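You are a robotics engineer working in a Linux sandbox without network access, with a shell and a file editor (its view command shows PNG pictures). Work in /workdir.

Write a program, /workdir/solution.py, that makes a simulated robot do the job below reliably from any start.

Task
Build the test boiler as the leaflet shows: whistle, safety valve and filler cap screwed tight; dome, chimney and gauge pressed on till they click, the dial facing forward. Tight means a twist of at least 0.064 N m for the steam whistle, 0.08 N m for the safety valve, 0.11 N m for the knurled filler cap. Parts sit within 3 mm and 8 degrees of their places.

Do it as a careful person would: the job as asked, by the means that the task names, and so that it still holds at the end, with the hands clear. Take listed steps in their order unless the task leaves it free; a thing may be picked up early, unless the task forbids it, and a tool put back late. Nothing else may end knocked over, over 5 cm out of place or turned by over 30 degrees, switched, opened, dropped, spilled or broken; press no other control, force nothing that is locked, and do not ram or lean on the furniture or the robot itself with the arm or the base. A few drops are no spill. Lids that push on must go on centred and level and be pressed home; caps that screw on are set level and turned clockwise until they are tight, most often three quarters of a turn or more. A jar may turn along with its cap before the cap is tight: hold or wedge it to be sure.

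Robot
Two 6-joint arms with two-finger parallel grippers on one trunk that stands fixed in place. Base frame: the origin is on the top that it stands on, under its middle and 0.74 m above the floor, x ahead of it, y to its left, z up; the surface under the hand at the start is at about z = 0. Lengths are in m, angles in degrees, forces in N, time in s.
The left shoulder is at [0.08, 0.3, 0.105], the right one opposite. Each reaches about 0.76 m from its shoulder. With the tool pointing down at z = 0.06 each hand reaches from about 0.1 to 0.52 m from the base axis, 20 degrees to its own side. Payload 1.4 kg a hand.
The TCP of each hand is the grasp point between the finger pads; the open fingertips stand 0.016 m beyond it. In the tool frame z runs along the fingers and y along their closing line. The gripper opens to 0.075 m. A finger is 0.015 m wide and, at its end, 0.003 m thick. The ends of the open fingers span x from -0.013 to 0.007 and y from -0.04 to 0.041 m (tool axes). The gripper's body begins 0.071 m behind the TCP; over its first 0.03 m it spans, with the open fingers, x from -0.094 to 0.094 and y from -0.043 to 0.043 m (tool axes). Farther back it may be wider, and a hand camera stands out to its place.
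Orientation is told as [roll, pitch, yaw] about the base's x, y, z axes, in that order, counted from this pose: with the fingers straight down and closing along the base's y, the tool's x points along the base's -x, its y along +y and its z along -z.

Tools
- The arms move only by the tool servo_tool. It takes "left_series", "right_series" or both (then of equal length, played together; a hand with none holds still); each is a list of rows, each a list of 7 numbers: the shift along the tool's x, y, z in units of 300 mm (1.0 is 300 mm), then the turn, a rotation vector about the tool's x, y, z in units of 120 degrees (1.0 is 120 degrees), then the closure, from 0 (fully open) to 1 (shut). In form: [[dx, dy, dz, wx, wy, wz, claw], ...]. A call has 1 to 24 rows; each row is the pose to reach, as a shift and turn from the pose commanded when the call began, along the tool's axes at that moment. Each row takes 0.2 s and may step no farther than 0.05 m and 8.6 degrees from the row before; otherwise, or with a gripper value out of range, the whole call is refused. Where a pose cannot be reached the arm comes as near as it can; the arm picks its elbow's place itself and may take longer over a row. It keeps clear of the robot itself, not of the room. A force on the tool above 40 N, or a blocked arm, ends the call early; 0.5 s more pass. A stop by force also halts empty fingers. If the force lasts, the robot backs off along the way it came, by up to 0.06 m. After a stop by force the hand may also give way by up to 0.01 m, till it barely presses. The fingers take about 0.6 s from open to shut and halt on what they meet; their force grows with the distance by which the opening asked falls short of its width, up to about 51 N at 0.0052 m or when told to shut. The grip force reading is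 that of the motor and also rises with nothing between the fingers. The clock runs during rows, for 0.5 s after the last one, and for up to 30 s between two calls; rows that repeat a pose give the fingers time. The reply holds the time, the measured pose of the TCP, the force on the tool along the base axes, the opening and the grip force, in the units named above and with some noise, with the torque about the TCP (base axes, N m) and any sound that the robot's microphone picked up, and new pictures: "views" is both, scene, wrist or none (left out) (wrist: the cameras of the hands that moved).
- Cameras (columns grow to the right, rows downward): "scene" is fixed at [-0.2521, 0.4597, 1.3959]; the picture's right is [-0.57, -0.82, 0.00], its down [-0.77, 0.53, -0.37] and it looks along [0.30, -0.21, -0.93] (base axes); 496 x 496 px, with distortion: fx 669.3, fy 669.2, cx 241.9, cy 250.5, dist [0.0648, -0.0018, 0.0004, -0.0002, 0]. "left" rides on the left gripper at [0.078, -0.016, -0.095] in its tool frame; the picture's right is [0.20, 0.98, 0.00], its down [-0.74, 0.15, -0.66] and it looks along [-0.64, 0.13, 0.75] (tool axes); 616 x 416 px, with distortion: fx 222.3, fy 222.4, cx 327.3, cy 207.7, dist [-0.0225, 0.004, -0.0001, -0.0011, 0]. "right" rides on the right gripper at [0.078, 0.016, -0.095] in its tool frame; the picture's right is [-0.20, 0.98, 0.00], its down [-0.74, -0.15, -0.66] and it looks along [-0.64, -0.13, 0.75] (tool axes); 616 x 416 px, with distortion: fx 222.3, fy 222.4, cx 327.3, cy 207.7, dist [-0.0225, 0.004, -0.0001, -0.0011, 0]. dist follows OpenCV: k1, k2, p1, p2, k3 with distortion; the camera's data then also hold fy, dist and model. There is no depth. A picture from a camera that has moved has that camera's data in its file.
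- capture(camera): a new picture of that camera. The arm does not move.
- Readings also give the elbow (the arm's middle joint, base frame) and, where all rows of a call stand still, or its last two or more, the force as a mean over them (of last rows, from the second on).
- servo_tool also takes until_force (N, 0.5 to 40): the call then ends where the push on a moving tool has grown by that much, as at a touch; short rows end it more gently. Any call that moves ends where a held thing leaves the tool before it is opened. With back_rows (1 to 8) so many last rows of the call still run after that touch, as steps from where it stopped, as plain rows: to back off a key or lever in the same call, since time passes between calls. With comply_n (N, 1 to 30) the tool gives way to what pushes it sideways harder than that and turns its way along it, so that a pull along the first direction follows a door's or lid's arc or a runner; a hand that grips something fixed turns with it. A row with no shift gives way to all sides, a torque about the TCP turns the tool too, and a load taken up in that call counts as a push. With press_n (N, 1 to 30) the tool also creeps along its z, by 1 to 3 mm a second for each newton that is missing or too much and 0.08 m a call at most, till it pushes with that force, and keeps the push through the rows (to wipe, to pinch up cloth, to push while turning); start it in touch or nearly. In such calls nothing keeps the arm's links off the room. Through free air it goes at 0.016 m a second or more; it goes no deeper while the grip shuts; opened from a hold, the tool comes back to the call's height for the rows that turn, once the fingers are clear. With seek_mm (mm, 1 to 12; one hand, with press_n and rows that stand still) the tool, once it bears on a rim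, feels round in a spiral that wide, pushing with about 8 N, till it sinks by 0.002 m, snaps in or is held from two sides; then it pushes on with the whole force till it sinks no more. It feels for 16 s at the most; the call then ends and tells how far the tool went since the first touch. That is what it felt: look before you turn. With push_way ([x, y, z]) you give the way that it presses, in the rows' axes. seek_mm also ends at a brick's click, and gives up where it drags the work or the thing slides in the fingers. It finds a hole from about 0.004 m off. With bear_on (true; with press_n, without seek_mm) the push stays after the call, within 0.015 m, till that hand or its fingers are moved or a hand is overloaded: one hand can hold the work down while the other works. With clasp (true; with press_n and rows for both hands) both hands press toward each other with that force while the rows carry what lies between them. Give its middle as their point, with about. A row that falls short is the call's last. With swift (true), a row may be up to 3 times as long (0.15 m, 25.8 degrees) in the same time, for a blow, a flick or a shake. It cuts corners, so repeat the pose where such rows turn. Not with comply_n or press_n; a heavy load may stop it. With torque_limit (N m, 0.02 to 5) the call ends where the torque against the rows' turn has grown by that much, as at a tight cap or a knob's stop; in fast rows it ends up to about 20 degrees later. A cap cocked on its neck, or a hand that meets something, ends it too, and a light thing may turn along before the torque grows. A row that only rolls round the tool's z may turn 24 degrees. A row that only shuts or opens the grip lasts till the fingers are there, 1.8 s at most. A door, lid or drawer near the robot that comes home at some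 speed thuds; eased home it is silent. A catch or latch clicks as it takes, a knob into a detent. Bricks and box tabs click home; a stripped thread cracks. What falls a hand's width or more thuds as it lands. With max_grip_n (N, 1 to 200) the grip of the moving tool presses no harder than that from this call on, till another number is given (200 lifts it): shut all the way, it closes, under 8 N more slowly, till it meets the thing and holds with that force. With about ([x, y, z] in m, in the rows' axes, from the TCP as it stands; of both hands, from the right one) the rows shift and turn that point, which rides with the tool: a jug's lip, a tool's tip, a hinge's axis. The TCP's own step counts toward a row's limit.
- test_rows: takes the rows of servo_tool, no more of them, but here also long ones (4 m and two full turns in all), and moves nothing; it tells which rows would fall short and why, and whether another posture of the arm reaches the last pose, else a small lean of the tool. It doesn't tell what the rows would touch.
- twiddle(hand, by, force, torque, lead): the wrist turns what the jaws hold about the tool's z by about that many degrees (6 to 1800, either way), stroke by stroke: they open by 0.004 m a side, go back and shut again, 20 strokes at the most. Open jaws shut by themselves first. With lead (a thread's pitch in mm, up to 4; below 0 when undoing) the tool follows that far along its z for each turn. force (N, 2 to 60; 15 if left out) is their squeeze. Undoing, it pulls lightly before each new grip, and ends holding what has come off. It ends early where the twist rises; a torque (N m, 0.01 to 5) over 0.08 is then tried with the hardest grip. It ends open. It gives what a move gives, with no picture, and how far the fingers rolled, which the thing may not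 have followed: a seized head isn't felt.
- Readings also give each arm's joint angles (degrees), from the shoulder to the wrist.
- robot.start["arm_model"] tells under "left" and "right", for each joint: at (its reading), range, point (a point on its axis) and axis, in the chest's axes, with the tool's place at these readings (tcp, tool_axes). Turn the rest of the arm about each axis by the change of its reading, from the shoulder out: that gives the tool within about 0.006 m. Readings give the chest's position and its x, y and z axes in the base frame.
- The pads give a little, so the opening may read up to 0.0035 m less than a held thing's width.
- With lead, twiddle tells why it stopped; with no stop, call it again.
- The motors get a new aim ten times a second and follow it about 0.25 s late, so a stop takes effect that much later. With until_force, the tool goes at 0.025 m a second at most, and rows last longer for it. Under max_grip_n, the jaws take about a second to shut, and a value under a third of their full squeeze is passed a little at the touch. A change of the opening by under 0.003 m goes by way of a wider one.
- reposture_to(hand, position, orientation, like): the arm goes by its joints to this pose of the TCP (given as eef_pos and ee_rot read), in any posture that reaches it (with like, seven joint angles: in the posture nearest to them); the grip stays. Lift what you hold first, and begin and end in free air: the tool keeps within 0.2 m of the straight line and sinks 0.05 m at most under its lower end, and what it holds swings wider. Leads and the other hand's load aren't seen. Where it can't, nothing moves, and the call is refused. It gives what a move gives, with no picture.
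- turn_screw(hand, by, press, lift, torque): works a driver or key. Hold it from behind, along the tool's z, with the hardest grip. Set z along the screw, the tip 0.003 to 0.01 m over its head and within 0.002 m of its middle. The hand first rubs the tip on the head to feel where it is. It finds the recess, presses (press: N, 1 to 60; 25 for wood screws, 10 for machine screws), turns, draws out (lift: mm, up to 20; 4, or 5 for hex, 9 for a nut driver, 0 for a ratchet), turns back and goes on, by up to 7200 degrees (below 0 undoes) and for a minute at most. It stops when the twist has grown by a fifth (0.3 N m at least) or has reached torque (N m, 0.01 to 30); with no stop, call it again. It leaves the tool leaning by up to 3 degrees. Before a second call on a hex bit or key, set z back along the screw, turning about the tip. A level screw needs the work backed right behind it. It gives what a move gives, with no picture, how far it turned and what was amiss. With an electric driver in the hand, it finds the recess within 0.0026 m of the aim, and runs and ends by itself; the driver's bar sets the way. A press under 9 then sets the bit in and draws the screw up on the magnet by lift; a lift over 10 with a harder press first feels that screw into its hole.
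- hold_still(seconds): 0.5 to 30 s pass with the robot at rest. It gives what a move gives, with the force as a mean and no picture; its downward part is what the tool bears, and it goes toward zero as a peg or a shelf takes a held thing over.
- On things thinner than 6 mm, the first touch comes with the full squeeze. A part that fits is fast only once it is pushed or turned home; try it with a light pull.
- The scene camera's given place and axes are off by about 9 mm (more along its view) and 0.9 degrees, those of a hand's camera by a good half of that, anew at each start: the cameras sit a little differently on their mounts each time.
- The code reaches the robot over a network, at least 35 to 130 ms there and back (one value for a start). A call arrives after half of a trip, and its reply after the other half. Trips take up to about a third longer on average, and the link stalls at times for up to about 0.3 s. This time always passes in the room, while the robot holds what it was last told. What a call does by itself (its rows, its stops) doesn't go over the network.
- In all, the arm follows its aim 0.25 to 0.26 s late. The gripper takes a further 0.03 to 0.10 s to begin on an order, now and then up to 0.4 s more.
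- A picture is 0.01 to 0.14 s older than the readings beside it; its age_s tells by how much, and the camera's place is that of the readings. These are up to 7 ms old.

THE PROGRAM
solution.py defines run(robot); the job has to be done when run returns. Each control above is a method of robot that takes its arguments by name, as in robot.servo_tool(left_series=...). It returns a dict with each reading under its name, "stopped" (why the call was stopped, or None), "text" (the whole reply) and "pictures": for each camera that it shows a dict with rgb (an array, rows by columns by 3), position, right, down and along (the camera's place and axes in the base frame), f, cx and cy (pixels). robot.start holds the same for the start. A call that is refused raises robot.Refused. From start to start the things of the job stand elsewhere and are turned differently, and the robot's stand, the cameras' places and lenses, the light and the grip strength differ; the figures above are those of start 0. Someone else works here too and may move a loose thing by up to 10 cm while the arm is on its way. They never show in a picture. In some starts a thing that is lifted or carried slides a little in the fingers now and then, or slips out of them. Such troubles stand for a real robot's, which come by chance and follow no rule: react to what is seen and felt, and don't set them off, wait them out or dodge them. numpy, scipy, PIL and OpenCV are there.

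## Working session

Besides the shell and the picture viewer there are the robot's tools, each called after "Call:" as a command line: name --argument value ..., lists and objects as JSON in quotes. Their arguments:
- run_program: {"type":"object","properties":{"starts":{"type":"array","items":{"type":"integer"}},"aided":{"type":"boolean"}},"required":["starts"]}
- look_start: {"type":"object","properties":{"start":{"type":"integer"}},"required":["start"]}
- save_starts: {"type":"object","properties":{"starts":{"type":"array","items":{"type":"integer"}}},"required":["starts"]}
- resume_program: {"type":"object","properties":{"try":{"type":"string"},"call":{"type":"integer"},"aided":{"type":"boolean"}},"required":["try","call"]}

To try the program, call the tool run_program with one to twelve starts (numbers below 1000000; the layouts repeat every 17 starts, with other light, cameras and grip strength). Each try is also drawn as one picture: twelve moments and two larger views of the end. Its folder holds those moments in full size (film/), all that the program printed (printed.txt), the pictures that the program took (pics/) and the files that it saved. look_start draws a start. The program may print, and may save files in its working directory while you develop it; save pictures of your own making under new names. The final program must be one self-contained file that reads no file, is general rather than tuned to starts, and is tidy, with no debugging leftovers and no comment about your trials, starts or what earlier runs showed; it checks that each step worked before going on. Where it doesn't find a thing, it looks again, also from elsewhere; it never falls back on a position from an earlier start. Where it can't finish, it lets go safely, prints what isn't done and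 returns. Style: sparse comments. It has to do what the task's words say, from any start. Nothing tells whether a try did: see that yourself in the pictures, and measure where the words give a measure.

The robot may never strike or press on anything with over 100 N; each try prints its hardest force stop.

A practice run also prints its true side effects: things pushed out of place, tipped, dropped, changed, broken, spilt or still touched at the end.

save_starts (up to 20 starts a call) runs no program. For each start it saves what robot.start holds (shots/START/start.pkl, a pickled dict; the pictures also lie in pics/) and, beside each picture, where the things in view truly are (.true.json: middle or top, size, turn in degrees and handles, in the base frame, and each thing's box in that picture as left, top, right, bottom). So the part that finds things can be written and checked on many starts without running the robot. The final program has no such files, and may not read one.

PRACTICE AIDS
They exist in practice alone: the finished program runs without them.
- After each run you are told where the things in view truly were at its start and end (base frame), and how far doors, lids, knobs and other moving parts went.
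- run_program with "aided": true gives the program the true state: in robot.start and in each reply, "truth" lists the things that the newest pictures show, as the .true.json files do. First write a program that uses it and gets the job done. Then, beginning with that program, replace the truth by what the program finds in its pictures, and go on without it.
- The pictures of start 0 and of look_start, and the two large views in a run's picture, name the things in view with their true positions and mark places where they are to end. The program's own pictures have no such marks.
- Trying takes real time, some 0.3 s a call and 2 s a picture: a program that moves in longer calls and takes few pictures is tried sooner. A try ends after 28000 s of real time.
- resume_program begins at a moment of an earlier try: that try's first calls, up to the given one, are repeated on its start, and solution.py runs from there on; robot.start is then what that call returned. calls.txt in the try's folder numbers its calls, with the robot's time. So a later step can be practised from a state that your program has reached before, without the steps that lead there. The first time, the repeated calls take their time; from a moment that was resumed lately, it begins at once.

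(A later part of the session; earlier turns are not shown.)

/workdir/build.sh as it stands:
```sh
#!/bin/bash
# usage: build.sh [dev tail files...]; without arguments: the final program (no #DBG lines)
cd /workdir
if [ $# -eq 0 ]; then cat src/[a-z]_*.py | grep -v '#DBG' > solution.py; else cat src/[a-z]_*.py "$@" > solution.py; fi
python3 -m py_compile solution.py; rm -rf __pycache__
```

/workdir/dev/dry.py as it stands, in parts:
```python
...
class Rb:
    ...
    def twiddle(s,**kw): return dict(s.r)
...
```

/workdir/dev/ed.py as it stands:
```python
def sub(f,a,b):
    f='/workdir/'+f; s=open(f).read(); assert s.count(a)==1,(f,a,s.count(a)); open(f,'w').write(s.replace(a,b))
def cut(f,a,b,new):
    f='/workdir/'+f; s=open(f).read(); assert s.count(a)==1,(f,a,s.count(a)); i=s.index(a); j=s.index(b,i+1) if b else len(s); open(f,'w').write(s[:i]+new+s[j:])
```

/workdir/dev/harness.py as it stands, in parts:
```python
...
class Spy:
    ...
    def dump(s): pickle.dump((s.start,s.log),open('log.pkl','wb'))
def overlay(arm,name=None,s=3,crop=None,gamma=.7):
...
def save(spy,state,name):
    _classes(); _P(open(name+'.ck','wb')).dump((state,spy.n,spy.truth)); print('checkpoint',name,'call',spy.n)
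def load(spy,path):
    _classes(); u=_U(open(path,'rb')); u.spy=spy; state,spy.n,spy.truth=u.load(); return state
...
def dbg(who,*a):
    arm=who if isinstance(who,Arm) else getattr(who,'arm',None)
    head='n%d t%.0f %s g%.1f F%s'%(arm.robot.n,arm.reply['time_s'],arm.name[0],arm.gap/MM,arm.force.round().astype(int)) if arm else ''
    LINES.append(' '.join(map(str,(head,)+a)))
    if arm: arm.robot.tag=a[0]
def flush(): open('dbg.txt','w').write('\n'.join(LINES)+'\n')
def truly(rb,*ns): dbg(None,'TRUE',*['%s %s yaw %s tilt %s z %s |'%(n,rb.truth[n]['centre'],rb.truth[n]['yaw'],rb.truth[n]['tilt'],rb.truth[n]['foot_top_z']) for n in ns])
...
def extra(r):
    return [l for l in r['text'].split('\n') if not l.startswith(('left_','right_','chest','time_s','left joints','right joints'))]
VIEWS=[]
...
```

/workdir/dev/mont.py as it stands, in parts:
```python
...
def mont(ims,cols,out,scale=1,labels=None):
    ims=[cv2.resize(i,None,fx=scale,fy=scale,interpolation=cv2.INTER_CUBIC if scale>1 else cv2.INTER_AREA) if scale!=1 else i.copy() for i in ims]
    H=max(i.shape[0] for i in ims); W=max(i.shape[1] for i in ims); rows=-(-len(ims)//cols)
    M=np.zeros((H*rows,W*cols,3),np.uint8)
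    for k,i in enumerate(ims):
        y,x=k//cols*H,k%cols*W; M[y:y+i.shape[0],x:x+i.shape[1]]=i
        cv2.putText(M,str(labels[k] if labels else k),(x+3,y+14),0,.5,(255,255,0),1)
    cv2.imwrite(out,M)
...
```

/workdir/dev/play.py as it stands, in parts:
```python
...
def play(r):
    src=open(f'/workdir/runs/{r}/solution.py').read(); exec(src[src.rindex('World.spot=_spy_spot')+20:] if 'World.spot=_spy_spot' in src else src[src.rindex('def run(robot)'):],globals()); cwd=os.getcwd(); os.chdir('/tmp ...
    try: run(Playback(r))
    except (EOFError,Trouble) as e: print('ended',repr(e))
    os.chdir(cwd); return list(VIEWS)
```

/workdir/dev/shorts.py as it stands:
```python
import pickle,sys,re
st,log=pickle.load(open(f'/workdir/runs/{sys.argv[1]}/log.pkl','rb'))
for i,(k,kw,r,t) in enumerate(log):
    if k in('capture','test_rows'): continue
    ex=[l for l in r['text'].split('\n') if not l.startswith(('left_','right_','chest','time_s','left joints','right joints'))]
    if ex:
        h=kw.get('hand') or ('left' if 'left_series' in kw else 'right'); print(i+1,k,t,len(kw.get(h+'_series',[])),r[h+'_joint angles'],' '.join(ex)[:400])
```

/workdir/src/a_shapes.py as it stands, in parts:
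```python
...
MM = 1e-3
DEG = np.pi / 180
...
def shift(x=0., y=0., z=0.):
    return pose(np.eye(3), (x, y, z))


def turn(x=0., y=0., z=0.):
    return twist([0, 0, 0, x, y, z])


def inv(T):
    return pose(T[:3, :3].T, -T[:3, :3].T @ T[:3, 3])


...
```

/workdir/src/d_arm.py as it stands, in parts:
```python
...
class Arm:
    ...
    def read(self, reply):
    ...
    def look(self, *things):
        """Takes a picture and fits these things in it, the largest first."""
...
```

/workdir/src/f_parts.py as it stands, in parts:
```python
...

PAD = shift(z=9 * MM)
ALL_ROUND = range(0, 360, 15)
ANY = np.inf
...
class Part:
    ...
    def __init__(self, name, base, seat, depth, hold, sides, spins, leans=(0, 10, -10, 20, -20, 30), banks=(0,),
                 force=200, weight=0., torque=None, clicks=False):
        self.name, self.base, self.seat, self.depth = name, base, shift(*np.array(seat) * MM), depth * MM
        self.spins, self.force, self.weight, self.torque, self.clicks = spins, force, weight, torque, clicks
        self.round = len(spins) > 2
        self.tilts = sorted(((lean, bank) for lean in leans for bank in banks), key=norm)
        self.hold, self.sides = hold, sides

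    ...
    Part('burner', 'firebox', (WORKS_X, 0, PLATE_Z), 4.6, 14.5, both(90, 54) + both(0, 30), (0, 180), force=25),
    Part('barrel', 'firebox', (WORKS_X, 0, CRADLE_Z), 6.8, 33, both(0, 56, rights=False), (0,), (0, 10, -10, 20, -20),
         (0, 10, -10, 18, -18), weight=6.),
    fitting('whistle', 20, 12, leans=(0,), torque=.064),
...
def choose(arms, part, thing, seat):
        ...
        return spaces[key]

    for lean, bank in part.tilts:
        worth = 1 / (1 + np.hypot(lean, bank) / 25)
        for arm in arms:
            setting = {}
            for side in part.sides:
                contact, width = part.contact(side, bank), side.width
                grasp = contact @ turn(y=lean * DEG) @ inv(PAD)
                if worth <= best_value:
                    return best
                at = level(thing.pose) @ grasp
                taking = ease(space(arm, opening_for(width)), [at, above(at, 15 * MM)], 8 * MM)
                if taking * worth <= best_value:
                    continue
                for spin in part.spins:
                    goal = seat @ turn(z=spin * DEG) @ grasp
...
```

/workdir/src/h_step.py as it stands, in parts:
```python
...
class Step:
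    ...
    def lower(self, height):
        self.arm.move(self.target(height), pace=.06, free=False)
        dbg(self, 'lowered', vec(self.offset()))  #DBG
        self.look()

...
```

Call:
run_program --starts '[0,5]' --aided true

```text
start 0: the program ran to its end; ended at 201 s after 98 calls; force stops 0; side effects: boiler whistle is still touched; picture: runs/020_start0/film.png
truly, at the start (base frame, m): ceramic burner middle [0.133, 0.445, 0.012], turned -90.0 degrees; copper boiler barrel middle [0.207, 0.495, 0.042], turned -90.0 degrees; steam whistle middle [0.141, -0.021, 0.024], turned -95.0 degrees; safety valve middle [0.136, -0.087, 0.02], turned -95.0 degrees; knurled filler cap middle [0.131, -0.153, 0.014], turned -95.0 degrees; brass steam dome middle [0.217, -0.027, 0.018], turned -95.0 degrees; black chimney middle [0.211, -0.093, 0.04], turned -95.0 degrees; pressure gauge middle [0.206, -0.159, 0.027], turned -95.0 degrees; boiler leaflet middle [0.427, 0.205, 0.133], turned -90.0 degrees; boiler firebox middle [0.185, 0.195, 0.03], turned -90.0 degrees; shallow cream tray middle [0.175, 0.495, 0.007], turned -90.0 degrees; shallow white tray middle [0.174, -0.09, 0.007], turned -95.0 degrees; yellow duster middle [0.562, 0.524, 0.019], its own corners [[0.654, 0.587, 0.015], [0.647, 0.48, 0.003], [0.454, 0.465, 0.005], [0.603, 0.625, 0.015]], 30% lying open; blue sock middle [0.4, 0.669, 0.003], its own corners (two of the hem, then the upper outer ends) [[0.219, 0.713, 0.006], [0.394, 0.585, 0.002], [0.594, 0.684, 0.003], [0.557, 0.75, 0.006]], the middle of its top edge [0.372, 0.681, 0.002], 100% lying open
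truly, at the end (base frame, m): copper boiler barrel middle [0.185, 0.205, 0.074], turned -90.0 degrees; steam whistle middle [0.185, 0.249, 0.135], turned -58.0 degrees; safety valve middle [0.136, -0.087, 0.02], turned -95.0 degrees; knurled filler cap middle [0.131, -0.153, 0.014], turned -95.0 degrees; brass steam dome middle [0.217, -0.027, 0.018], turned -95.0 degrees; black chimney middle [0.211, -0.093, 0.04], turned -95.0 degrees; pressure gauge middle [0.206, -0.159, 0.027], turned -95.0 degrees; boiler firebox middle [0.185, 0.195, 0.03], turned -90.0 degrees; boiler leaflet middle [0.427, 0.205, 0.133], turned -90.0 degrees; shallow cream tray middle [0.175, 0.495, 0.007], turned -90.0 degrees; shallow white tray middle [0.174, -0.09, 0.007], turned -95.0 degrees
checkpoint burner_hover call 27
checkpoint burner_done call 32
checkpoint barrel_hover call 61
checkpoint barrel_done call 68
checkpoint whistle_hover call 98

start 5: the program ran to its end; ended at 225 s after 104 calls; force stops 0; side effects: boiler whistle is still touched; picture: runs/020_start5/film.png
truly, at the start (base frame, m): ceramic burner middle [0.135, 0.043, 0.012], turned -92.0 degrees; copper boiler barrel middle [0.211, 0.09, 0.042], turned -92.0 degrees; steam whistle middle [0.167, -0.429, 0.024], turned -112.0 degrees; safety valve middle [0.142, -0.49, 0.02], turned -112.0 degrees; knurled filler cap middle [0.118, -0.551, 0.014], turned -112.0 degrees; brass steam dome middle [0.238, -0.457, 0.018], turned -112.0 degrees; black chimney middle [0.213, -0.518, 0.04], turned -112.0 degrees; pressure gauge middle [0.188, -0.58, 0.027], turned -112.0 degrees; blue sock middle [0.4, 0.269, 0.003], its own corners (two of the hem, then the upper outer ends) [[0.219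, 0.313, 0.006], [0.394, 0.185, 0.002], [0.594, 0.284, 0.003], [0.557, 0.35, 0.006]], the middle of its top edge [0.372, 0.281, 0.002], 100% lying open; blue sock middle [0.4, 0.386, 0.003], its own corners (two of the hem, then the upper outer ends) [[0.219, 0.43, 0.006], [0.394, 0.302, 0.002], [0.594, 0.401, 0.003], [0.557, 0.467, 0.006]], the middle of its top edge [0.372, 0.398, 0.002], 100% lying open; shallow white tray middle [0.178, -0.504, 0.007], turned -112.0 degrees; yellow duster middle [0.562, 0.124, 0.019], its own corners [[0.654, 0.187, 0.015], [0.647, 0.08, 0.003], [0.454, 0.065, 0.005], [0.603, 0.225, 0.015]], 30% lying open; shallow cream tray middle [0.179, 0.092, 0.007], turned -92.0 degrees; boiler firebox middle [0.185, -0.205, 0.03], turned -90.0 degrees
truly, at the end (base frame, m): ceramic burner middle [0.185, -0.195, 0.02], turned -90.0 degrees; copper boiler barrel middle [0.185, -0.195, 0.074], turned -90.0 degrees; steam whistle middle [0.185, -0.151, 0.132], turned 16.0 degrees; knurled filler cap middle [0.118, -0.551, 0.014], turned -112.0 degrees; brass steam dome middle [0.238, -0.457, 0.018], turned -112.0 degrees; blue sock middle [0.4, 0.269, 0.003], its own corners (two of the hem, then the upper outer ends) [[0.219, 0.313, 0.006], [0.394, 0.185, 0.002], [0.594, 0.284, 0.003], [0.557, 0.35, 0.006]], the middle of its top edge [0.372, 0.281, 0.002], 100% lying open; boiler firebox middle [0.185, -0.205, 0.03], turned -90.0 degrees; blue sock middle [0.4, 0.386, 0.003], its own corners (two of the hem, then the upper outer ends) [[0.219, 0.43, 0.006], [0.394, 0.302, 0.002], [0.594, 0.401, 0.003], [0.557, 0.467, 0.006]], the middle of its top edge [0.372, 0.398, 0.002], 100% lying open; yellow duster middle [0.562, 0.124, 0.019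], its own corners [[0.654, 0.187, 0.015], [0.647, 0.08, 0.003], [0.454, 0.065, 0.005], [0.603, 0.225, 0.015]], 30% lying open; boiler leaflet middle [0.442, -0.242, 0.133], turned -92.0 degrees; shallow cream tray middle [0.181, 0.091, 0.007], turned -93.0 degrees; shallow white tray middle [0.178, -0.504, 0.007], turned -112.0 degrees
checkpoint burner_hover call 36
checkpoint burner_done call 41
checkpoint barrel_hover call 69
checkpoint barrel_done call 75
checkpoint whistle_hover call 104
```

```bash
cd /workdir && for r in 020_start0 020_start5; do cat runs/$r/dbg.txt | cut -c1-190 | sed -n '/plan barrel/,$p' | grep -v -E 'approach'; python3 dev/shorts.py $r; done
```

```text
n32 t60 l g39.3 F[ 1 -1 -2] plan barrel [  0.     2.78  41.56 162.    -0.     0.  ] 0.0
n37 t72 l g74.4 F[-2 -2 -2] travelled [-2.57  0.21  2.28 -0.61 -0.02 -0.29]
n45 t85 l g74.4 F[-1  0  0] at [0.28 n1093 s1.9] [-0.07  0.45 -1.1   0.05 -0.14 -0.09]
n47 t88 l g55.6 F[0 0 0] held [0.28 n1089 s2.9] [-0.31 -0.59 -1.02  0.41 -0.2   0.03]
 TRUE barrel [0.207, 0.495, 0.06] yaw -90.0 tilt 1 z [0.021, 0.099] |
n51 t95 l g55.6 F[ 3  0 -5] travelled [ 2.35  1.05 -1.6   0.44  0.14  0.48]
n52 t95 l g55.6 F[ 3  0 -5] look [0.56 n214 s1.5] [0.30 n1081 s2.1] off [-7.81 69.27 19.18 -0.25  0.33  0.66] hand [-0.09 -0.68 -1.21  0.51 -0.12  0.07]
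n54 t100 l g55.6 F[ 3  0 -4] travelled [ 1.49 -0.02  0.35 -0.31  0.15  0.32]
n55 t100 l g55.6 F[ 3  0 -4] look [0.64 n235 s1.7] [0.33 n1068 s4.3] off [ 4.93 -1.73 30.79  6.56  0.4  -0.09] hand [ 0.27 -0.79 -1.51  0.57  0.03  0.02]
n57 t104 l g55.6 F[-1 -2 -5] look [0.51 n368 s1.1] [0.33 n1065 s3.2] off [ 2.16 -0.09 12.01 -0.16 -0.28 -0.09] hand [ 0.46 -0.85 -1.67  0.62  0.1   0.  ]
n61 t120 l g55.6 F[ 0  0 -6] look [0.52 n360 s1.6] [0.34 n1067 s2.6] off [ 0.15 -0.28  9.68 -0.06  0.07 -0.15] hand [ 0.56 -0.89 -1.76  0.66  0.15 -0.01]
n62 t124 l g55.6 F[4 1 7] lowered [ 0.55 -1.32  6.88 -0.33 -0.2  -0.05]
n63 t124 l g55.6 F[4 1 7] look [0.54 n365 s0.8] [0.34 n1065 s2.2] off [ 0.71 -1.19  6.8  -0.23 -0.16 -0.07] hand [ 0.65 -0.91 -1.84  0.69  0.18 -0.01]
 TRUE barrel [0.183, 0.205, 0.081] yaw -90.0 tilt 0 z [0.043, 0.119] | firebox [0.185, 0.195, 0.03] yaw -90.0 tilt 0 z [0.0, 0.06] |
n68 t138 l g64.4 F[-1  2 -2] look [0.62 n252 s2.0] [0.30 n1519 s6.6 BAD] off [ 0.77 -0.98  6.99 -0.28 -0.3  -0.16] hand 
 TRUE barrel [0.185, 0.205, 0.074] yaw -90.0 tilt 0 z [0.036, 0.112] | firebox [0.185, 0.195, 0.03] yaw -90.0 tilt 0 z [0.0, 0.06] |
n68 t138 l g64.4 F[-1  2 -2] plan whistle [   0.      0.     29.     23.49 -178.46   -0.  ] 29.999999999999996
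n73 t150 l g29.6 F[-1  3 -1] travelled [-0.15 -2.14  1.34  0.36  0.33  0.11]
n80 t156 l g29.6 F[0 0 2] at [0.38 n246 s1.6] [ 0.25 -0.13 -0.89  0.25  0.01 -0.06]
n82 t157 l g10.6 F[1 0 5] held [0.31 n172 s1.1] [ 0.27  0.22 -1.19  0.04  0.13  0.1 ]
 TRUE whistle [0.142, -0.022, 0.037] yaw -95.0 tilt 1 z [0.017, 0.057] |
n86 t165 l g10.6 F[ 0 -2  1] travelled [ 0.5   0.24  0.53  0.38  0.33 -0.38]
n87 t165 l g10.6 F[ 0 -2  1] look [0.35 n1491 s4.9] [0.36 n170 s0.7] off [ 3.14  2.8  33.75  4.65 -6.04 -1.09] hand [ 0.41  0.3  -1.38  0.03  0.14  0.38]
n89 t168 l g10.6 F[0 1 1] look [0.33 n1368 s2.1] [0.34 n163 s0.5] off [-3.03  0.04 13.66  0.12  0.75  0.01] hand [ 0.47  0.33 -1.45  0.04  0.14  0.54]
n94 t185 l g10.6 F[ 0  0 -1] look [0.32 n1383 s2.3] [0.34 n163 s0.3] off [-0.23 -0.56 10.97 -0.01 -0.06 -0.06] hand [ 0.51  0.35 -1.51  0.07  0.1   0.6 ]
n98 t201 l g10.6 F[0 0 0] look [0.31 n1396 s2.6] [0.35 n163 s0.2] off [ 0.18  0.02 10.93  0.08 -0.05 -0.04] hand [ 0.53  0.36 -1.54  0.08  0.07  0.63]
n41 t102 r g39.5 F[ 0  1 -2] plan barrel [  0.   0.  42. 180.  -0.   0.] 0.0
n45 t109 r g74.3 F[ 0 -3 -1] travelled [ 1.12  0.99  4.85 -0.25  0.18  0.21]
n54 t124 r g74.3 F[0 0 0] at [0.34 n1246 s1.9] [-0.41  0.31 -0.32  0.03  0.04 -0.01]
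n56 t126 r g55.4 F[-2 -1  1] held [0.32 n1249 s1.0] [-0.48 -0.05 -0.61  0.41  0.14  0.14]
 TRUE barrel [0.211, 0.09, 0.059] yaw -92.0 tilt 0 z [0.021, 0.098] |
n60 t132 r g55.4 F[ 2  2 -4] travelled [ 1.64  2.71 -3.86  0.49 -1.37 -0.29]
n61 t132 r g55.4 F[ 2  2 -4] look [0.63 n952 s2.8] [0.34 n1241 s1.6] off [-1.42 68.84 17.5  -1.1  -1.15 -0.15] hand [-0.27 -0.03 -0.76  0.31  0.16  0.15]
n63 t136 r g55.4 F[ 1  0 -4] travelled [ 0.7  -0.07 -2.39  0.62 -0.46  0.14]
n64 t136 r g55.4 F[ 1  0 -4] look [0.84 n119 s1.1] [0.37 n1239 s1.3] off [-0.22 -1.34 25.78 -0.73 -0.51  0.08] hand [-0.14 -0.03 -0.87  0.28  0.2   0.14]
n66 t139 r g55.4 F[ 1  1 -4] look [0.81 n118 s0.9] [0.35 n1242 s1.0] off [ 0.78 -0.69 10.63 -0.4  -0.45 -0.22] hand [-0.06 -0.03 -0.94  0.26  0.21  0.14]
n69 t150 r g55.4 F[ 0  0 -5] look [0.77 n120 s0.2] [0.36 n1240 s0.8] off [-0.04  0.1   9.98 -0.02 -0.03  0.12] hand [-0.01 -0.02 -0.97  0.24  0.22  0.13]
n70 t154 r g55.4 F[ 0  1 -2] lowered [-0.55  0.19  0.47 -0.1   0.07  0.02]
n71 t154 r g55.4 F[ 0  1 -2] look [0.69 n119 s1.1] [0.35 n1240 s0.7] off [-0.47 -0.08  0.56 -0.13  0.04 -0.03] hand [ 0.02 -0.02 -1.01  0.22  0.23  0.13]
 TRUE barrel [0.185, -0.195, 0.074] yaw -90.0 tilt 0 z [0.036, 0.113] | firebox [0.185, -0.205, 0.03] yaw -90.0 tilt 0 z [0.0, 0.06] |
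n75 t162 r g64.6 F[-2 -2 -2] look [0.88 n270 s0.9] [0.45 n1281 s3.3] off [ 0.94  0.07  0.48  0.23 -0.73  0.06] hand 
 TRUE barrel [0.185, -0.195, 0.074] yaw -90.0 tilt 0 z [0.036, 0.112] | firebox [0.185, -0.205, 0.03] yaw -90.0 tilt 0 z [0.0, 0.06] |
n75 t162 r g64.6 F[-2 -2 -2] plan whistle [   0.      0.     29.     46.59 -173.87   -0.  ] 105.0
n80 t174 r g29.7 F[0 2 2] travelled [-3.43  0.05 -1.49 -0.28 -0.82  0.24]
n89 t190 r g29.7 F[-1  0 -1] at [0.47 n227 s1.2] [ 0.08 -0.63 -0.83 -0.05 -0.07  0.32]
n91 t192 r g10.5 F[1 0 0] held [0.41 n154 s0.6] [ 0.14 -0.   -0.85 -0.07  0.16  0.2 ]
 TRUE whistle [0.167, -0.428, 0.049] yaw -113.0 tilt 0 z [0.029, 0.068] |
n95 t200 r g10.5 F[-2 -2 -2] travelled [-1.26  0.16 -0.47 -0.25 -0.67 -0.27]
n96 t200 r g10.5 F[-2 -2 -2] look [0.33 n1615 s2.2] [0.37 n152 s0.7] off [-3.11  1.38 27.79 -0.56  0.24 -0.06] hand [ 0.11 -0.04 -0.87 -0.14  0.47 -0.09]
n98 t203 r g10.5 F[1 2 2] look [0.34 n1607 s3.6] [0.35 n154 s0.5] off [-1.68 -0.42 12.32 -0.73  0.12  0.06] hand [ 0.14 -0.05 -0.93 -0.17  0.61  0.02]
n102 t219 r g10.6 F[ 0  0 -1] look [0.37 n1602 s1.5] [0.39 n156 s0.4] off [-1.03  0.02  9.9  -0.04  0.05  0.17] hand [ 0.18 -0.06 -1.   -0.21  0.66  0.04]
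n104 t225 r g10.6 F[ 0  0 -1] look [0.35 n1603 s3.1] [0.39 n156 s0.4] off [-0.36  0.1  10.08  0.03  0.09 -0.01] hand [ 0.2  -0.06 -1.04 -0.23  0.73 -0.02]
1 servo_tool plan 3 [-79.2, 1.9, 0.0, 104.8, 74.4, 90.1, -77.8] head pan, tilt: [-22.4, 68.5]
3 servo_tool plan 11 [-14.6, 4.8, 0.0, 98.7, 77.3, 89.2, -50.3] head pan, tilt: [-22.4, 68.5]
4 servo_tool plan 12 [55.7, 8.1, 0.0, 91.3, 80.6, 88.5, -19.8] head pan, tilt: [-22.4, 68.5]
5 servo_tool plan 13 [79.3, 27.5, 0.0, 82.1, 70.1, 88.4, -9.2] head pan, tilt: [-22.4, 68.5]
7 servo_tool approach 8 [79.0, 30.0, 0.0, 83.8, 63.1, 90.2, -12.2] head pan, tilt: [-22.4, 68.5]
9 servo_tool approach 4 [79.3, 30.0, 0.0, 86.0, 60.7, 90.1, -12.3] head pan, tilt: [-22.4, 68.5]
11 servo_tool approach 4 [79.0, 30.8, 0.0, 86.5, 59.1, 90.0, -12.1] head pan, tilt: [-22.4, 68.5]
12 servo_tool approach 23 [79.1, 30.9, 0.0, 87.0, 58.7, 90.3, -12.3] head pan, tilt: [-22.4, 68.5]
13 servo_tool approach 23 [79.1, 30.8, 0.0, 86.8, 58.9, 90.3, -12.5] head pan, tilt: [-22.4, 68.5]
14 servo_tool approach 23 [79.0, 30.8, 0.0, 87.2, 58.7, 90.3, -12.5] head pan, tilt: [-22.4, 68.5]
16 servo_tool at 3 [79.0, 30.7, 0.0, 87.2, 58.7, 90.2, -12.5] head pan, tilt: [-22.4, 68.5]
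18 servo_tool held 6 [79.0, 30.4, 0.0, 83.9, 63.0, 90.3, -12.5] head pan, tilt: [-22.4, 68.5]
20 servo_tool held 14 [66.7, -15.4, 0.0, 106.5, 72.4, 90.5, -24.6] head pan, tilt: [-22.4, 68.5]
21 servo_tool held 12 [51.1, -13.3, 0.0, 131.9, 59.0, 90.4, -41.1] head pan, tilt: [-22.4, 68.5]
23 servo_tool look 5 [52.5, -13.4, 0.0, 134.7, 57.0, 91.4, -40.8] head pan, tilt: [-22.4, 68.5]
25 servo_tool look 23 [53.2, -13.2, 0.0, 135.4, 56.1, 92.2, -40.4] head pan, tilt: [-22.4, 68.5]
26 servo_tool look 23 [53.4, -12.9, 0.0, 135.2, 56.2, 92.5, -39.9] head pan, tilt: [-22.4, 68.5]
27 servo_tool look 23 [53.3, -13.0, 0.0, 135.1, 56.3, 92.5, -40.0] head pan, tilt: [-22.4, 68.5]
29 servo_tool look 23 [53.4, -13.1, 0.0, 135.4, 56.3, 92.6, -40.1] head pan, tilt: [-22.4, 68.5]
30 servo_tool look 23 [53.3, -13.3, 0.0, 135.4, 56.2, 92.6, -40.3] head pan, tilt: [-22.4, 68.5]
31 servo_tool look 23 [53.4, -13.3, 0.0, 135.3, 56.3, 92.6, -40.3] head pan, tilt: [-22.4, 68.5]
33 servo_tool look 23 [53.4, -13.1, 0.0, 135.1, 56.4, 92.6, -40.3] head pan, tilt: [-22.4, 68.5]
34 servo_tool look 23 [53.5, -13.3, 0.0, 135.2, 56.4, 92.7, -40.2] head pan, tilt: [-22.4, 68.5]
35 servo_tool look 23 [53.5, -13.1, 0.0, 135.2, 56.5, 92.7, -40.0] head pan, tilt: [-22.4, 68.5]
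37 servo_tool look 7 [53.6, -12.5, 0.0, 136.2, 54.7, 92.7, -39.9] head pan, tilt: [-22.4, 68.5]
39 servo_tool look 3 [53.9, -12.5, 0.0, 136.2, 55.0, 92.7, -39.6] head pan, tilt: [-22.4, 68.5]
40 servo_tool look 8 [53.5, -14.7, 0.0, 130.2, 63.1, 92.8, -39.8] head pan, tilt: [-22.4, 68.5]
42 servo_tool plan 3 [53.5, -14.8, 0.0, 130.1, 63.1, 92.8, -39.9] head pan, tilt: [-22.4, 68.5]
44 servo_tool plan 8 [63.0, 10.3, 0.0, 92.6, 74.1, 91.7, -29.3] head pan, tilt: [-22.4, 68.5]
45 servo_tool plan 11 [72.5, 43.1, 0.0, 45.8, 83.7, 94.0, -18.3] head pan, tilt: [-22.4, 68.5]
47 servo_tool approach 14 [72.3, 46.8, 0.0, 49.5, 79.7, 93.0, -18.5] head pan, tilt: [-22.4, 68.5]
49 servo_tool approach 4 [72.1, 46.6, 0.0, 52.4, 77.5, 92.5, -18.5] head pan, tilt: [-22.4, 68.5]
51 servo_tool approach 4 [72.1, 46.6, 0.0, 53.9, 75.6, 92.4, -19.1] head pan, tilt: [-22.4, 68.5]
52 servo_tool approach 3 [72.1, 47.4, 0.0, 54.3, 75.4, 92.3, -19.0] head pan, tilt: [-22.4, 68.5]
53 servo_tool approach 23 [72.0, 47.4, 0.0, 54.8, 75.2, 92.1, -19.0] head pan, tilt: [-22.4, 68.5]
55 servo_tool at 3 [72.0, 47.4, 0.0, 54.8, 75.2, 92.0, -18.9] head pan, tilt: [-22.4, 68.5]
57 servo_tool held 6 [71.9, 47.8, 0.0, 50.0, 80.0, 92.1, -19.1] head pan, tilt: [-22.4, 68.5]
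59 servo_tool held 6 [56.1, 23.5, 0.0, 82.0, 74.7, 92.7, -35.2] head pan, tilt: [-22.4, 68.5]
60 servo_tool held 9 [40.7, -3.4, 0.0, 114.8, 68.6, 92.9, -52.5] head pan, tilt: [-22.4, 68.5]
63 servo_tool look 10 [53.3, -15.4, 0.0, 122.7, 71.8, 92.1, -40.5] head pan, tilt: [-22.4, 68.5]
65 servo_tool look 5 [53.0, -15.5, 0.0, 126.1, 68.1, 92.3, -40.3] head pan, tilt: [-22.4, 68.5]
67 servo_tool look 23 [53.1, -15.9, 0.0, 126.8, 67.4, 92.6, -40.5] head pan, tilt: [-22.4, 68.5]
68 servo_tool look 23 [53.1, -15.8, 0.0, 126.5, 67.5, 92.2, -40.5] head pan, tilt: [-22.4, 68.5]
70 servo_tool look 9 [53.1, -15.4, 0.0, 128.3, 65.3, 92.1, -40.4] head pan, tilt: [-22.4, 68.5]
72 servo_tool look 3 [53.1, -15.4, 0.0, 128.4, 65.2, 92.2, -40.5] head pan, tilt: [-22.4, 68.5]
73 servo_tool look 3 [53.1, -15.4, 0.0, 128.4, 65.2, 92.2, -40.4] head pan, tilt: [-22.4, 68.5]
74 servo_tool look 17 [52.7, -15.6, 0.0, 111.5, 82.3, 92.1, -40.9] head pan, tilt: [-22.4, 68.5]
76 servo_tool plan 3 [52.6, -15.6, 0.0, 111.4, 82.3, 92.1, -41.0] head pan, tilt: [-22.4, 68.5]
78 servo_tool plan 15 [6.0, -16.9, 0.0, 109.4, 75.7, 90.4, -15.3] head pan, tilt: [-22.4, 68.5]
79 servo_tool plan 14 [-46.0, -14.9, 0.0, 124.5, 66.3, 93.1, 14.9] head pan, tilt: [-22.4, 68.5]
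80 servo_tool plan 6 [-57.4, -14.5, 0.0, 128.0, 63.9, 93.6, 21.7] head pan, tilt: [-22.4, 68.5]
82 servo_tool approach 8 [-57.6, -16.0, 0.0, 134.5, 58.5, 93.8, 22.0] head pan, tilt: [-22.4, 68.5]
84 servo_tool approach 4 [-57.1, -14.6, 0.0, 136.0, 56.2, 94.1, 22.8] head pan, tilt: [-22.4, 68.5]
86 servo_tool approach 4 [-57.5, -13.7, 0.0, 137.8, 53.4, 94.0, 22.9] head pan, tilt: [-22.4, 68.5]
87 servo_tool approach 23 [-57.4, -13.4, 0.0, 137.9, 53.3, 93.7, 23.3] head pan, tilt: [-22.4, 68.5]
88 servo_tool approach 23 [-57.0, -13.7, 0.0, 137.7, 53.4, 93.9, 23.3] head pan, tilt: [-22.4, 68.5]
90 servo_tool at 3 [-57.2, -13.7, 0.0, 137.7, 53.5, 93.9, 23.3] head pan, tilt: [-22.4, 68.5]
92 servo_tool held 7 [-56.8, -15.6, 0.0, 133.1, 60.3, 93.9, 23.5] head pan, tilt: [-22.4, 68.5]
94 servo_tool held 12 [1.4, -17.2, 0.0, 112.4, 73.4, 91.4, 13.4] head pan, tilt: [-22.4, 68.5]
95 servo_tool held 15 [52.9, -5.9, 0.0, 102.2, 82.5, 93.4, 4.2] head pan, tilt: [-22.4, 68.5]
97 servo_tool look 5 [52.2, -6.1, 0.0, 105.9, 78.9, 93.2, 3.8] head pan, tilt: [-22.4, 68.5]
99 servo_tool look 23 [51.7, -6.2, 0.0, 106.6, 77.9, 93.0, 3.1] head pan, tilt: [-22.4, 68.5]
100 servo_tool look 23 [51.7, -6.4, 0.0, 106.6, 77.9, 92.9, 3.3] head pan, tilt: [-22.4, 68.5]
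101 servo_tool look 23 [51.9, -6.2, 0.0, 106.5, 78.1, 92.8, 3.3] head pan, tilt: [-22.4, 68.5]
103 servo_tool look 23 [51.7, -6.1, 0.0, 106.4, 78.1, 92.7, 3.4] head pan, tilt: [-22.4, 68.5]
```

```bash
cd /workdir && sed -i "s/'left joints','right joints'))/'left joints','right joints','head pan','stops so far'))/" dev/shorts.py dev/harness.py && python3 - <<'E'
exec(open('dev/ed.py').read())
sub('src/f_parts.py',"PAD = shift(z=9 * MM)\n","FINGER_TIP = 16 * MM\n")
sub('src/f_parts.py',"turn(y=lean * DEG) @ inv(PAD)","turn(y=lean * DEG) @ shift(z=part.bite - FINGER_TIP)")
sub('src/f_parts.py',"force=200, weight=0.,","bite=7, force=200, weight=0.,")
sub('src/f_parts.py',"self.hold, self.sides = hold, sides","self.hold, self.bite, self.sides = hold, bite * MM, sides")
sub('src/f_parts.py',"6.8, 33, both","6.8, 37.2, both")
sub('src/f_parts.py',"weight=6.),","bite=11, weight=6.),")
E
cat > dev/x8.py <<'E'
def run(robot):
    rb=Spy(robot); job,s=load(rb,'/workdir/runs/020_start0/whistle_hover.ck'); a=s.arm
    try:
        truly(rb,'whistle','barrel'); overlay(a,'o0',3,(220,420,80,280))
        for h in (5,3,1,-1):
            s.lower(h*MM); truly(rb,'whistle'); dbg(s,extra(a.reply))
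        overlay(a,'o1',3,(220,420,80,280)); save(rb,(job,s),'on')
        for k in range(4):
            r=rb.twiddle(hand=a.name,by=180,torque=.08,lead=1.); a.read(r); dbg(s,'tw',extra(r),a.q/DEG,r[a.name+'_moment']); s.arm.look(s.base); truly(rb,'whistle','barrel','firebox')
        overlay(a,'o2',3,(220,420,80,280))
    finally: rb.dump(); flush()
E
./build.sh dev/harness.py dev/x8.py
```

```text
(no output)
```

Call:
resume_program --try "020_start0" --call 98 --aided true

```text
start 0: the program ran to its end; ended at 336 s after 16 calls; force stops 0; side effects: boiler whistle is still touched; picture: runs/021_start0/film.png
truly, at the start (base frame, m): ceramic burner middle [0.133, 0.445, 0.012], turned -90.0 degrees; copper boiler barrel middle [0.207, 0.495, 0.042], turned -90.0 degrees; steam whistle middle [0.141, -0.021, 0.024], turned -95.0 degrees; safety valve middle [0.136, -0.087, 0.02], turned -95.0 degrees; knurled filler cap middle [0.131, -0.153, 0.014], turned -95.0 degrees; brass steam dome middle [0.217, -0.027, 0.018], turned -95.0 degrees; black chimney middle [0.211, -0.093, 0.04], turned -95.0 degrees; pressure gauge middle [0.206, -0.159, 0.027], turned -95.0 degrees; boiler leaflet middle [0.427, 0.205, 0.133], turned -90.0 degrees; boiler firebox middle [0.185, 0.195, 0.03], turned -90.0 degrees; shallow cream tray middle [0.175, 0.495, 0.007], turned -90.0 degrees; shallow white tray middle [0.174, -0.09, 0.007], turned -95.0 degrees; yellow duster middle [0.562, 0.524, 0.019], its own corners [[0.654, 0.587, 0.015], [0.647, 0.48, 0.003], [0.454, 0.465, 0.005], [0.603, 0.625, 0.015]], 30% lying open; blue sock middle [0.4, 0.669, 0.003], its own corners (two of the hem, then the upper outer ends) [[0.219, 0.713, 0.006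], [0.394, 0.585, 0.002], [0.594, 0.684, 0.003], [0.557, 0.75, 0.006]], the middle of its top edge [0.372, 0.681, 0.002], 100% lying open
truly, at the end (base frame, m): copper boiler barrel middle [0.185, 0.205, 0.074], turned -90.0 degrees; steam whistle middle [0.185, 0.249, 0.125], turned -142.0 degrees; safety valve middle [0.136, -0.087, 0.02], turned -95.0 degrees; knurled filler cap middle [0.131, -0.153, 0.014], turned -95.0 degrees; brass steam dome middle [0.217, -0.027, 0.018], turned -95.0 degrees; black chimney middle [0.211, -0.093, 0.04], turned -95.0 degrees; pressure gauge middle [0.206, -0.159, 0.027], turned -95.0 degrees; boiler firebox middle [0.185, 0.195, 0.03], turned -90.0 degrees; boiler leaflet middle [0.427, 0.205, 0.133], turned -90.0 degrees; shallow cream tray middle [0.175, 0.495, 0.007], turned -90.0 degrees; shallow white tray middle [0.174, -0.09, 0.007], turned -95.0 degrees
checkpoint on call 106
```

```bash
cd /workdir && cat runs/021_start0/dbg.txt | cut -c1-420; python3 - <<'E'
import cv2,sys
sys.path.insert(0,'dev'); from mont import *
mont([cv2.imread('runs/021_start0/o%d.png'%n) for n in range(3)],3,'v/a.png',.8)
E
```

```text
 TRUE whistle [0.185, 0.249, 0.135] yaw -58.0 tilt 1 z [0.115, 0.155] | barrel [0.185, 0.205, 0.074] yaw -90.0 tilt 0 z [0.036, 0.112] |
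n99 t203 l g10.6 F[ 2 -2  3] lowered [-0.78 -0.34  6.32  0.12 -0.24 -0.01]
n100 t203 l g10.6 F[ 2 -2  3] look [0.32 n1373 s2.5] [0.33 n164 s0.2] off [-1.24 -0.57  6.64  0.13 -0.18 -0.01] hand [ 0.57  0.36 -1.58  0.09  0.05  0.64]
 TRUE whistle [0.183, 0.249, 0.131] yaw -58.0 tilt 1 z [0.111, 0.15] |
n100 t203 l g10.6 F[ 2 -2  3] []
n101 t205 l g10.6 F[0 1 7] lowered [-0.75 -1.12  6.16  0.01 -0.23  0.01]
n102 t205 l g10.6 F[0 1 7] look [0.33 n1372 s1.5] [0.34 n164 s0.2] off [-0.86 -0.98  6.28  0.04 -0.24 -0.05] hand [ 0.6   0.37 -1.63  0.1   0.02  0.7 ]
 TRUE whistle [0.183, 0.249, 0.13] yaw -58.0 tilt 1 z [0.111, 0.15] |
n102 t205 l g10.6 F[0 1 7] []
n103 t207 l g10.6 F[ 0 -1 10] lowered [-2.1  -0.14  6.16  0.24 -0.09  0.2 ]
n104 t207 l g10.6 F[ 0 -1 10] look [0.33 n1375 s4.9] [0.33 n164 s0.2] off [-1.93 -0.46  6.64  0.26 -0.15  0.12] hand [ 0.62  0.37 -1.66  0.1  -0.02  0.75]
 TRUE whistle [0.183, 0.249, 0.13] yaw -58.0 tilt 1 z [0.111, 0.15] |
n104 t207 l g10.6 F[ 0 -1 10] []
n105 t210 l g10.6 F[ 0 -1  8] lowered [ 0.01  0.05  2.66  0.2  -0.32 -0.2 ]
n106 t210 l g10.6 F[ 0 -1  8] look [0.32 n1386 s2.0] [0.32 n164 s0.2] off [-0.12  0.15  2.95  0.27 -0.31 -0.21] hand [ 0.63  0.37 -1.67  0.09 -0.04  0.79]
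 TRUE whistle [0.185, 0.249, 0.127] yaw -58.0 tilt 0 z [0.107, 0.146] |
n106 t210 l g10.6 F[ 0 -1  8] []
n107 t269 l g75.2 F[ 0 -1  0] tw ['fingers rolled: 132.0', 'strokes: 5', 'stopped: the twist at the wrist rose to the torque asked for'] [ 17.39 -22.36 119.52  81.88  87.95  12.7 ] [0.0, 0.01, -0.02]
 TRUE whistle [0.185, 0.25, 0.126] yaw 158.0 tilt 0 z [0.107, 0.146] | barrel [0.185, 0.206, 0.074] yaw -90.0 tilt 0 z [0.036, 0.112] | firebox [0.185, 0.195, 0.03] yaw -90.0 tilt 0 z [0.0, 0.06] |
n109 t311 l g19.3 F[ 0  0 -1] tw ['fingers rolled: 180.0', 'strokes: 6'] [ 16.57 -21.29 118.53  81.69  87.34  10.07] [0.0, 0.01, -0.01]
 TRUE whistle [0.185, 0.249, 0.126] yaw -14.0 tilt 0 z [0.106, 0.145] | barrel [0.185, 0.205, 0.074] yaw -90.0 tilt 0 z [0.036, 0.112] | firebox [0.185, 0.195, 0.03] yaw -90.0 tilt 0 z [0.0, 0.06] |
n111 t333 l g0.0 F[0 1 1] tw ['fingers rolled: 110.0', 'strokes: 2', 'stopped: the grip shut on nothing'] [  3.88 -27.18 121.22  85.71  92.58  68.49] [-0.02, 0.06, -0.06]
 TRUE whistle [0.185, 0.249, 0.125] yaw -142.0 tilt 0 z [0.106, 0.145] | barrel [0.185, 0.205, 0.074] yaw -90.0 tilt 0 z [0.036, 0.112] | firebox [0.185, 0.195, 0.03] yaw -90.0 tilt 0 z [0.0, 0.06] |
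n113 t336 l g0.0 F[1 1 2] tw ['fingers rolled: 0.0', 'strokes: 0', 'stopped: the jaws are shut, and hold nothing'] [  3.88 -27.21 121.25  85.7   92.58  68.49] [-0.02, 0.05, 0.0]
 TRUE whistle [0.185, 0.249, 0.125] yaw -142.0 tilt 0 z [0.106, 0.145] | barrel [0.185, 0.205, 0.074] yaw -90.0 tilt 0 z [0.036, 0.112] | firebox [0.185, 0.195, 0.03] yaw -90.0 tilt 0 z [0.0, 0.06] |
```

View /workdir/v/a.png

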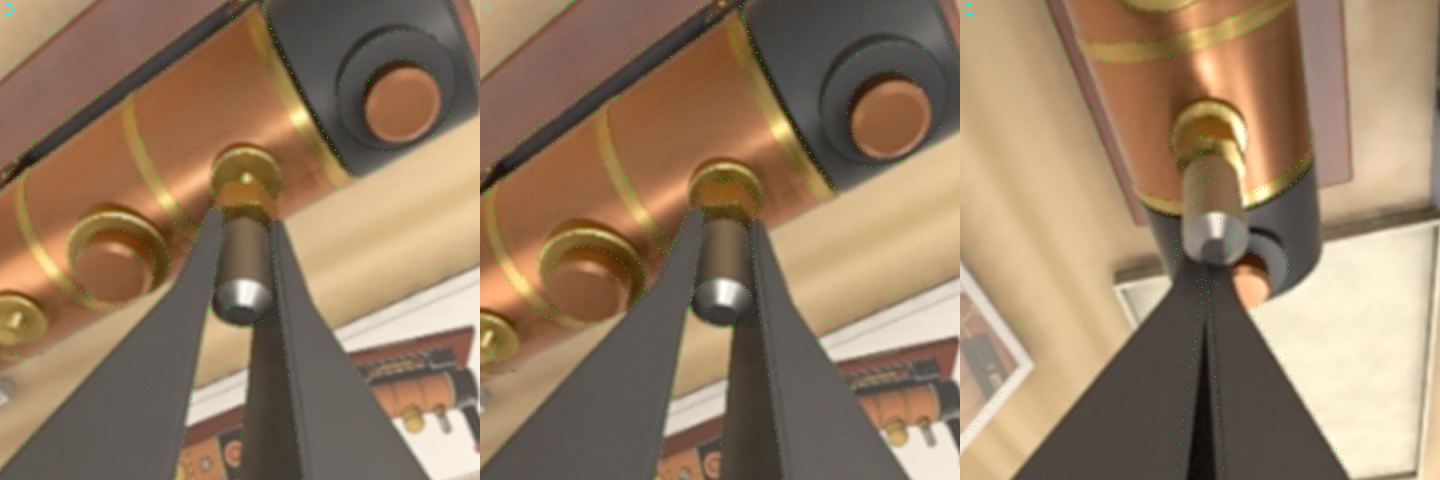

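```bash
cd /workdir
head -3 runs/021_start0/calls.txt; tail -18 runs/021_start0/calls.txt | head -12; cat src/h_step.py
```

```text
1 1.9 s servo_tool
2 2.1 s test_rows
3 4.9 s servo_tool
97 200.8 s servo_tool
98 200.8 s capture
99 203.0 s servo_tool
100 203.1 s capture
101 205.0 s servo_tool
102 205.1 s capture
103 207.3 s servo_tool
104 207.4 s capture
105 209.7 s servo_tool
106 209.8 s capture
107 268.7 s twiddle
108 268.8 s capture
# ---------------------------------------------------------------- one part, from its tray to its place

class Step:
    def __init__(self, job, part, plan):
        self.job, self.world, self.part = job, job.world, part
        self.thing, self.base = job.things[part.name], job.things[part.base]
        self.arm, self.grasp, self.contact, self.spin = plan.arm, plan.grasp, plan.contact, plan.spin
        self.side, self.width = plan.side, plan.side.width

    def seat(self):
        return self.part.seat @ turn(z=self.spin)

    def target(self, height):
        """The tool's pose that puts the held thing this high over its seat."""
        return above(self.base.pose @ self.seat(), height) @ inv(self.thing.local)

    def offset(self):
        return between(self.base.pose @ self.seat(), self.thing.pose)

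    def look(self):
        fits = self.arm.look(self.base, self.thing)
        dbg(self, 'look', fs(fits), 'off', vec(self.offset()), 'hand', vec(untwist(self.thing.local @ self.grasp)) if self.arm.load else '')  #DBG
        return fits

    def fetch(self):
        arm, thing = self.arm, self.thing
        arm.grip(opening_for(self.width))
        goal = level(thing.pose) @ self.grasp
        way = [inv(level(thing.pose)) @ T for T in Space(arm, arm.gap).exit(goal, arm.posture(goal))][::-1]
        self.job.travel(arm, level(thing.pose) @ way[0])
        for stretch in (way[:-4], way[-4:-2], way[-2:]):
            fits = arm.look(thing)
            dbg(self, 'approach', fs(fits), vec(between(arm.pose, level(thing.pose) @ self.grasp)))  #DBG
            if stretch:
                arm.move(*(level(thing.pose) @ T for T in stretch))
        arm.settle(level(thing.pose) @ self.grasp, .8 * MM)
        fits = arm.look(thing)
        dbg(self, 'at', fs(fits), vec(between(arm.pose, level(thing.pose) @ self.grasp)))  #DBG
        arm.grip(0, self.part.force)
        thing.attach(arm)
        arm.load = thing
        thing.loosen(np.where(self.side.play < ANY, spread(3, 2.5), spread(.3, .5)), self.contact)
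        self.world.assume(arm, thing, inv(self.grasp) @ self.contact, self.side.play, self.contact)
        fits = arm.look(thing)
        dbg(self, 'held', fs(fits), vec(untwist(thing.local @ self.grasp)))  #DBG
        arm.lift = self.part.weight
        self.job.leave(arm)

    def bring(self):
        arm = self.arm
        if self.part.name == 'barrel':
            self.peek()
        goal = self.target(self.part.depth + 6 * MM)
        way = Space(arm, arm.gap, self.thing).exit(goal, arm.need(goal, arm.posture(self.target(0))))[::-1]
        self.job.travel(arm, way[0])
        self.look()
        arm.move(*way[1:-2], self.target(self.part.depth + 6 * MM))
        self.look()

    def peek(self):
        """Looks at the base from beside, since the held thing hides it from above."""
        space = Space(self.arm, self.arm.gap, self.thing)
        for aside, height in ((65, 15), (50, 25), (-50, 25), (40, 15)):
            goal = shift(*self.base.pose[:3, 1] * aside * MM) @ self.target(self.part.depth + height * MM)
            if space.room(self.arm.posture(goal)) > 12 * MM:
                self.job.travel(self.arm, goal)
                self.look()
                return

    def align(self):
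        height = self.part.depth + 3 * MM
        for _ in range(4):
            self.arm.settle(self.target(height), .3 * MM)
            self.look()
            if norm(self.offset()[:2]) < .4 * MM:
                break

    def lower(self, height):
        self.arm.move(self.target(height), pace=.06, free=False)
        dbg(self, 'lowered', vec(self.offset()))  #DBG
        self.look()

    def release(self):
        arm, thing = self.arm, self.thing
        if arm.lift:
            arm.lift = 0.
            arm.drive([arm.q], free=False)
        thing.attach(self.base)
        thing.loosen(spread(.5, .7))
        thing.ground = 'wood'
        arm.load = None
        arm.grip(min(self.width + 9 * MM, FULL_GAP))
        self.job.leave(arm)
        self.look()
```

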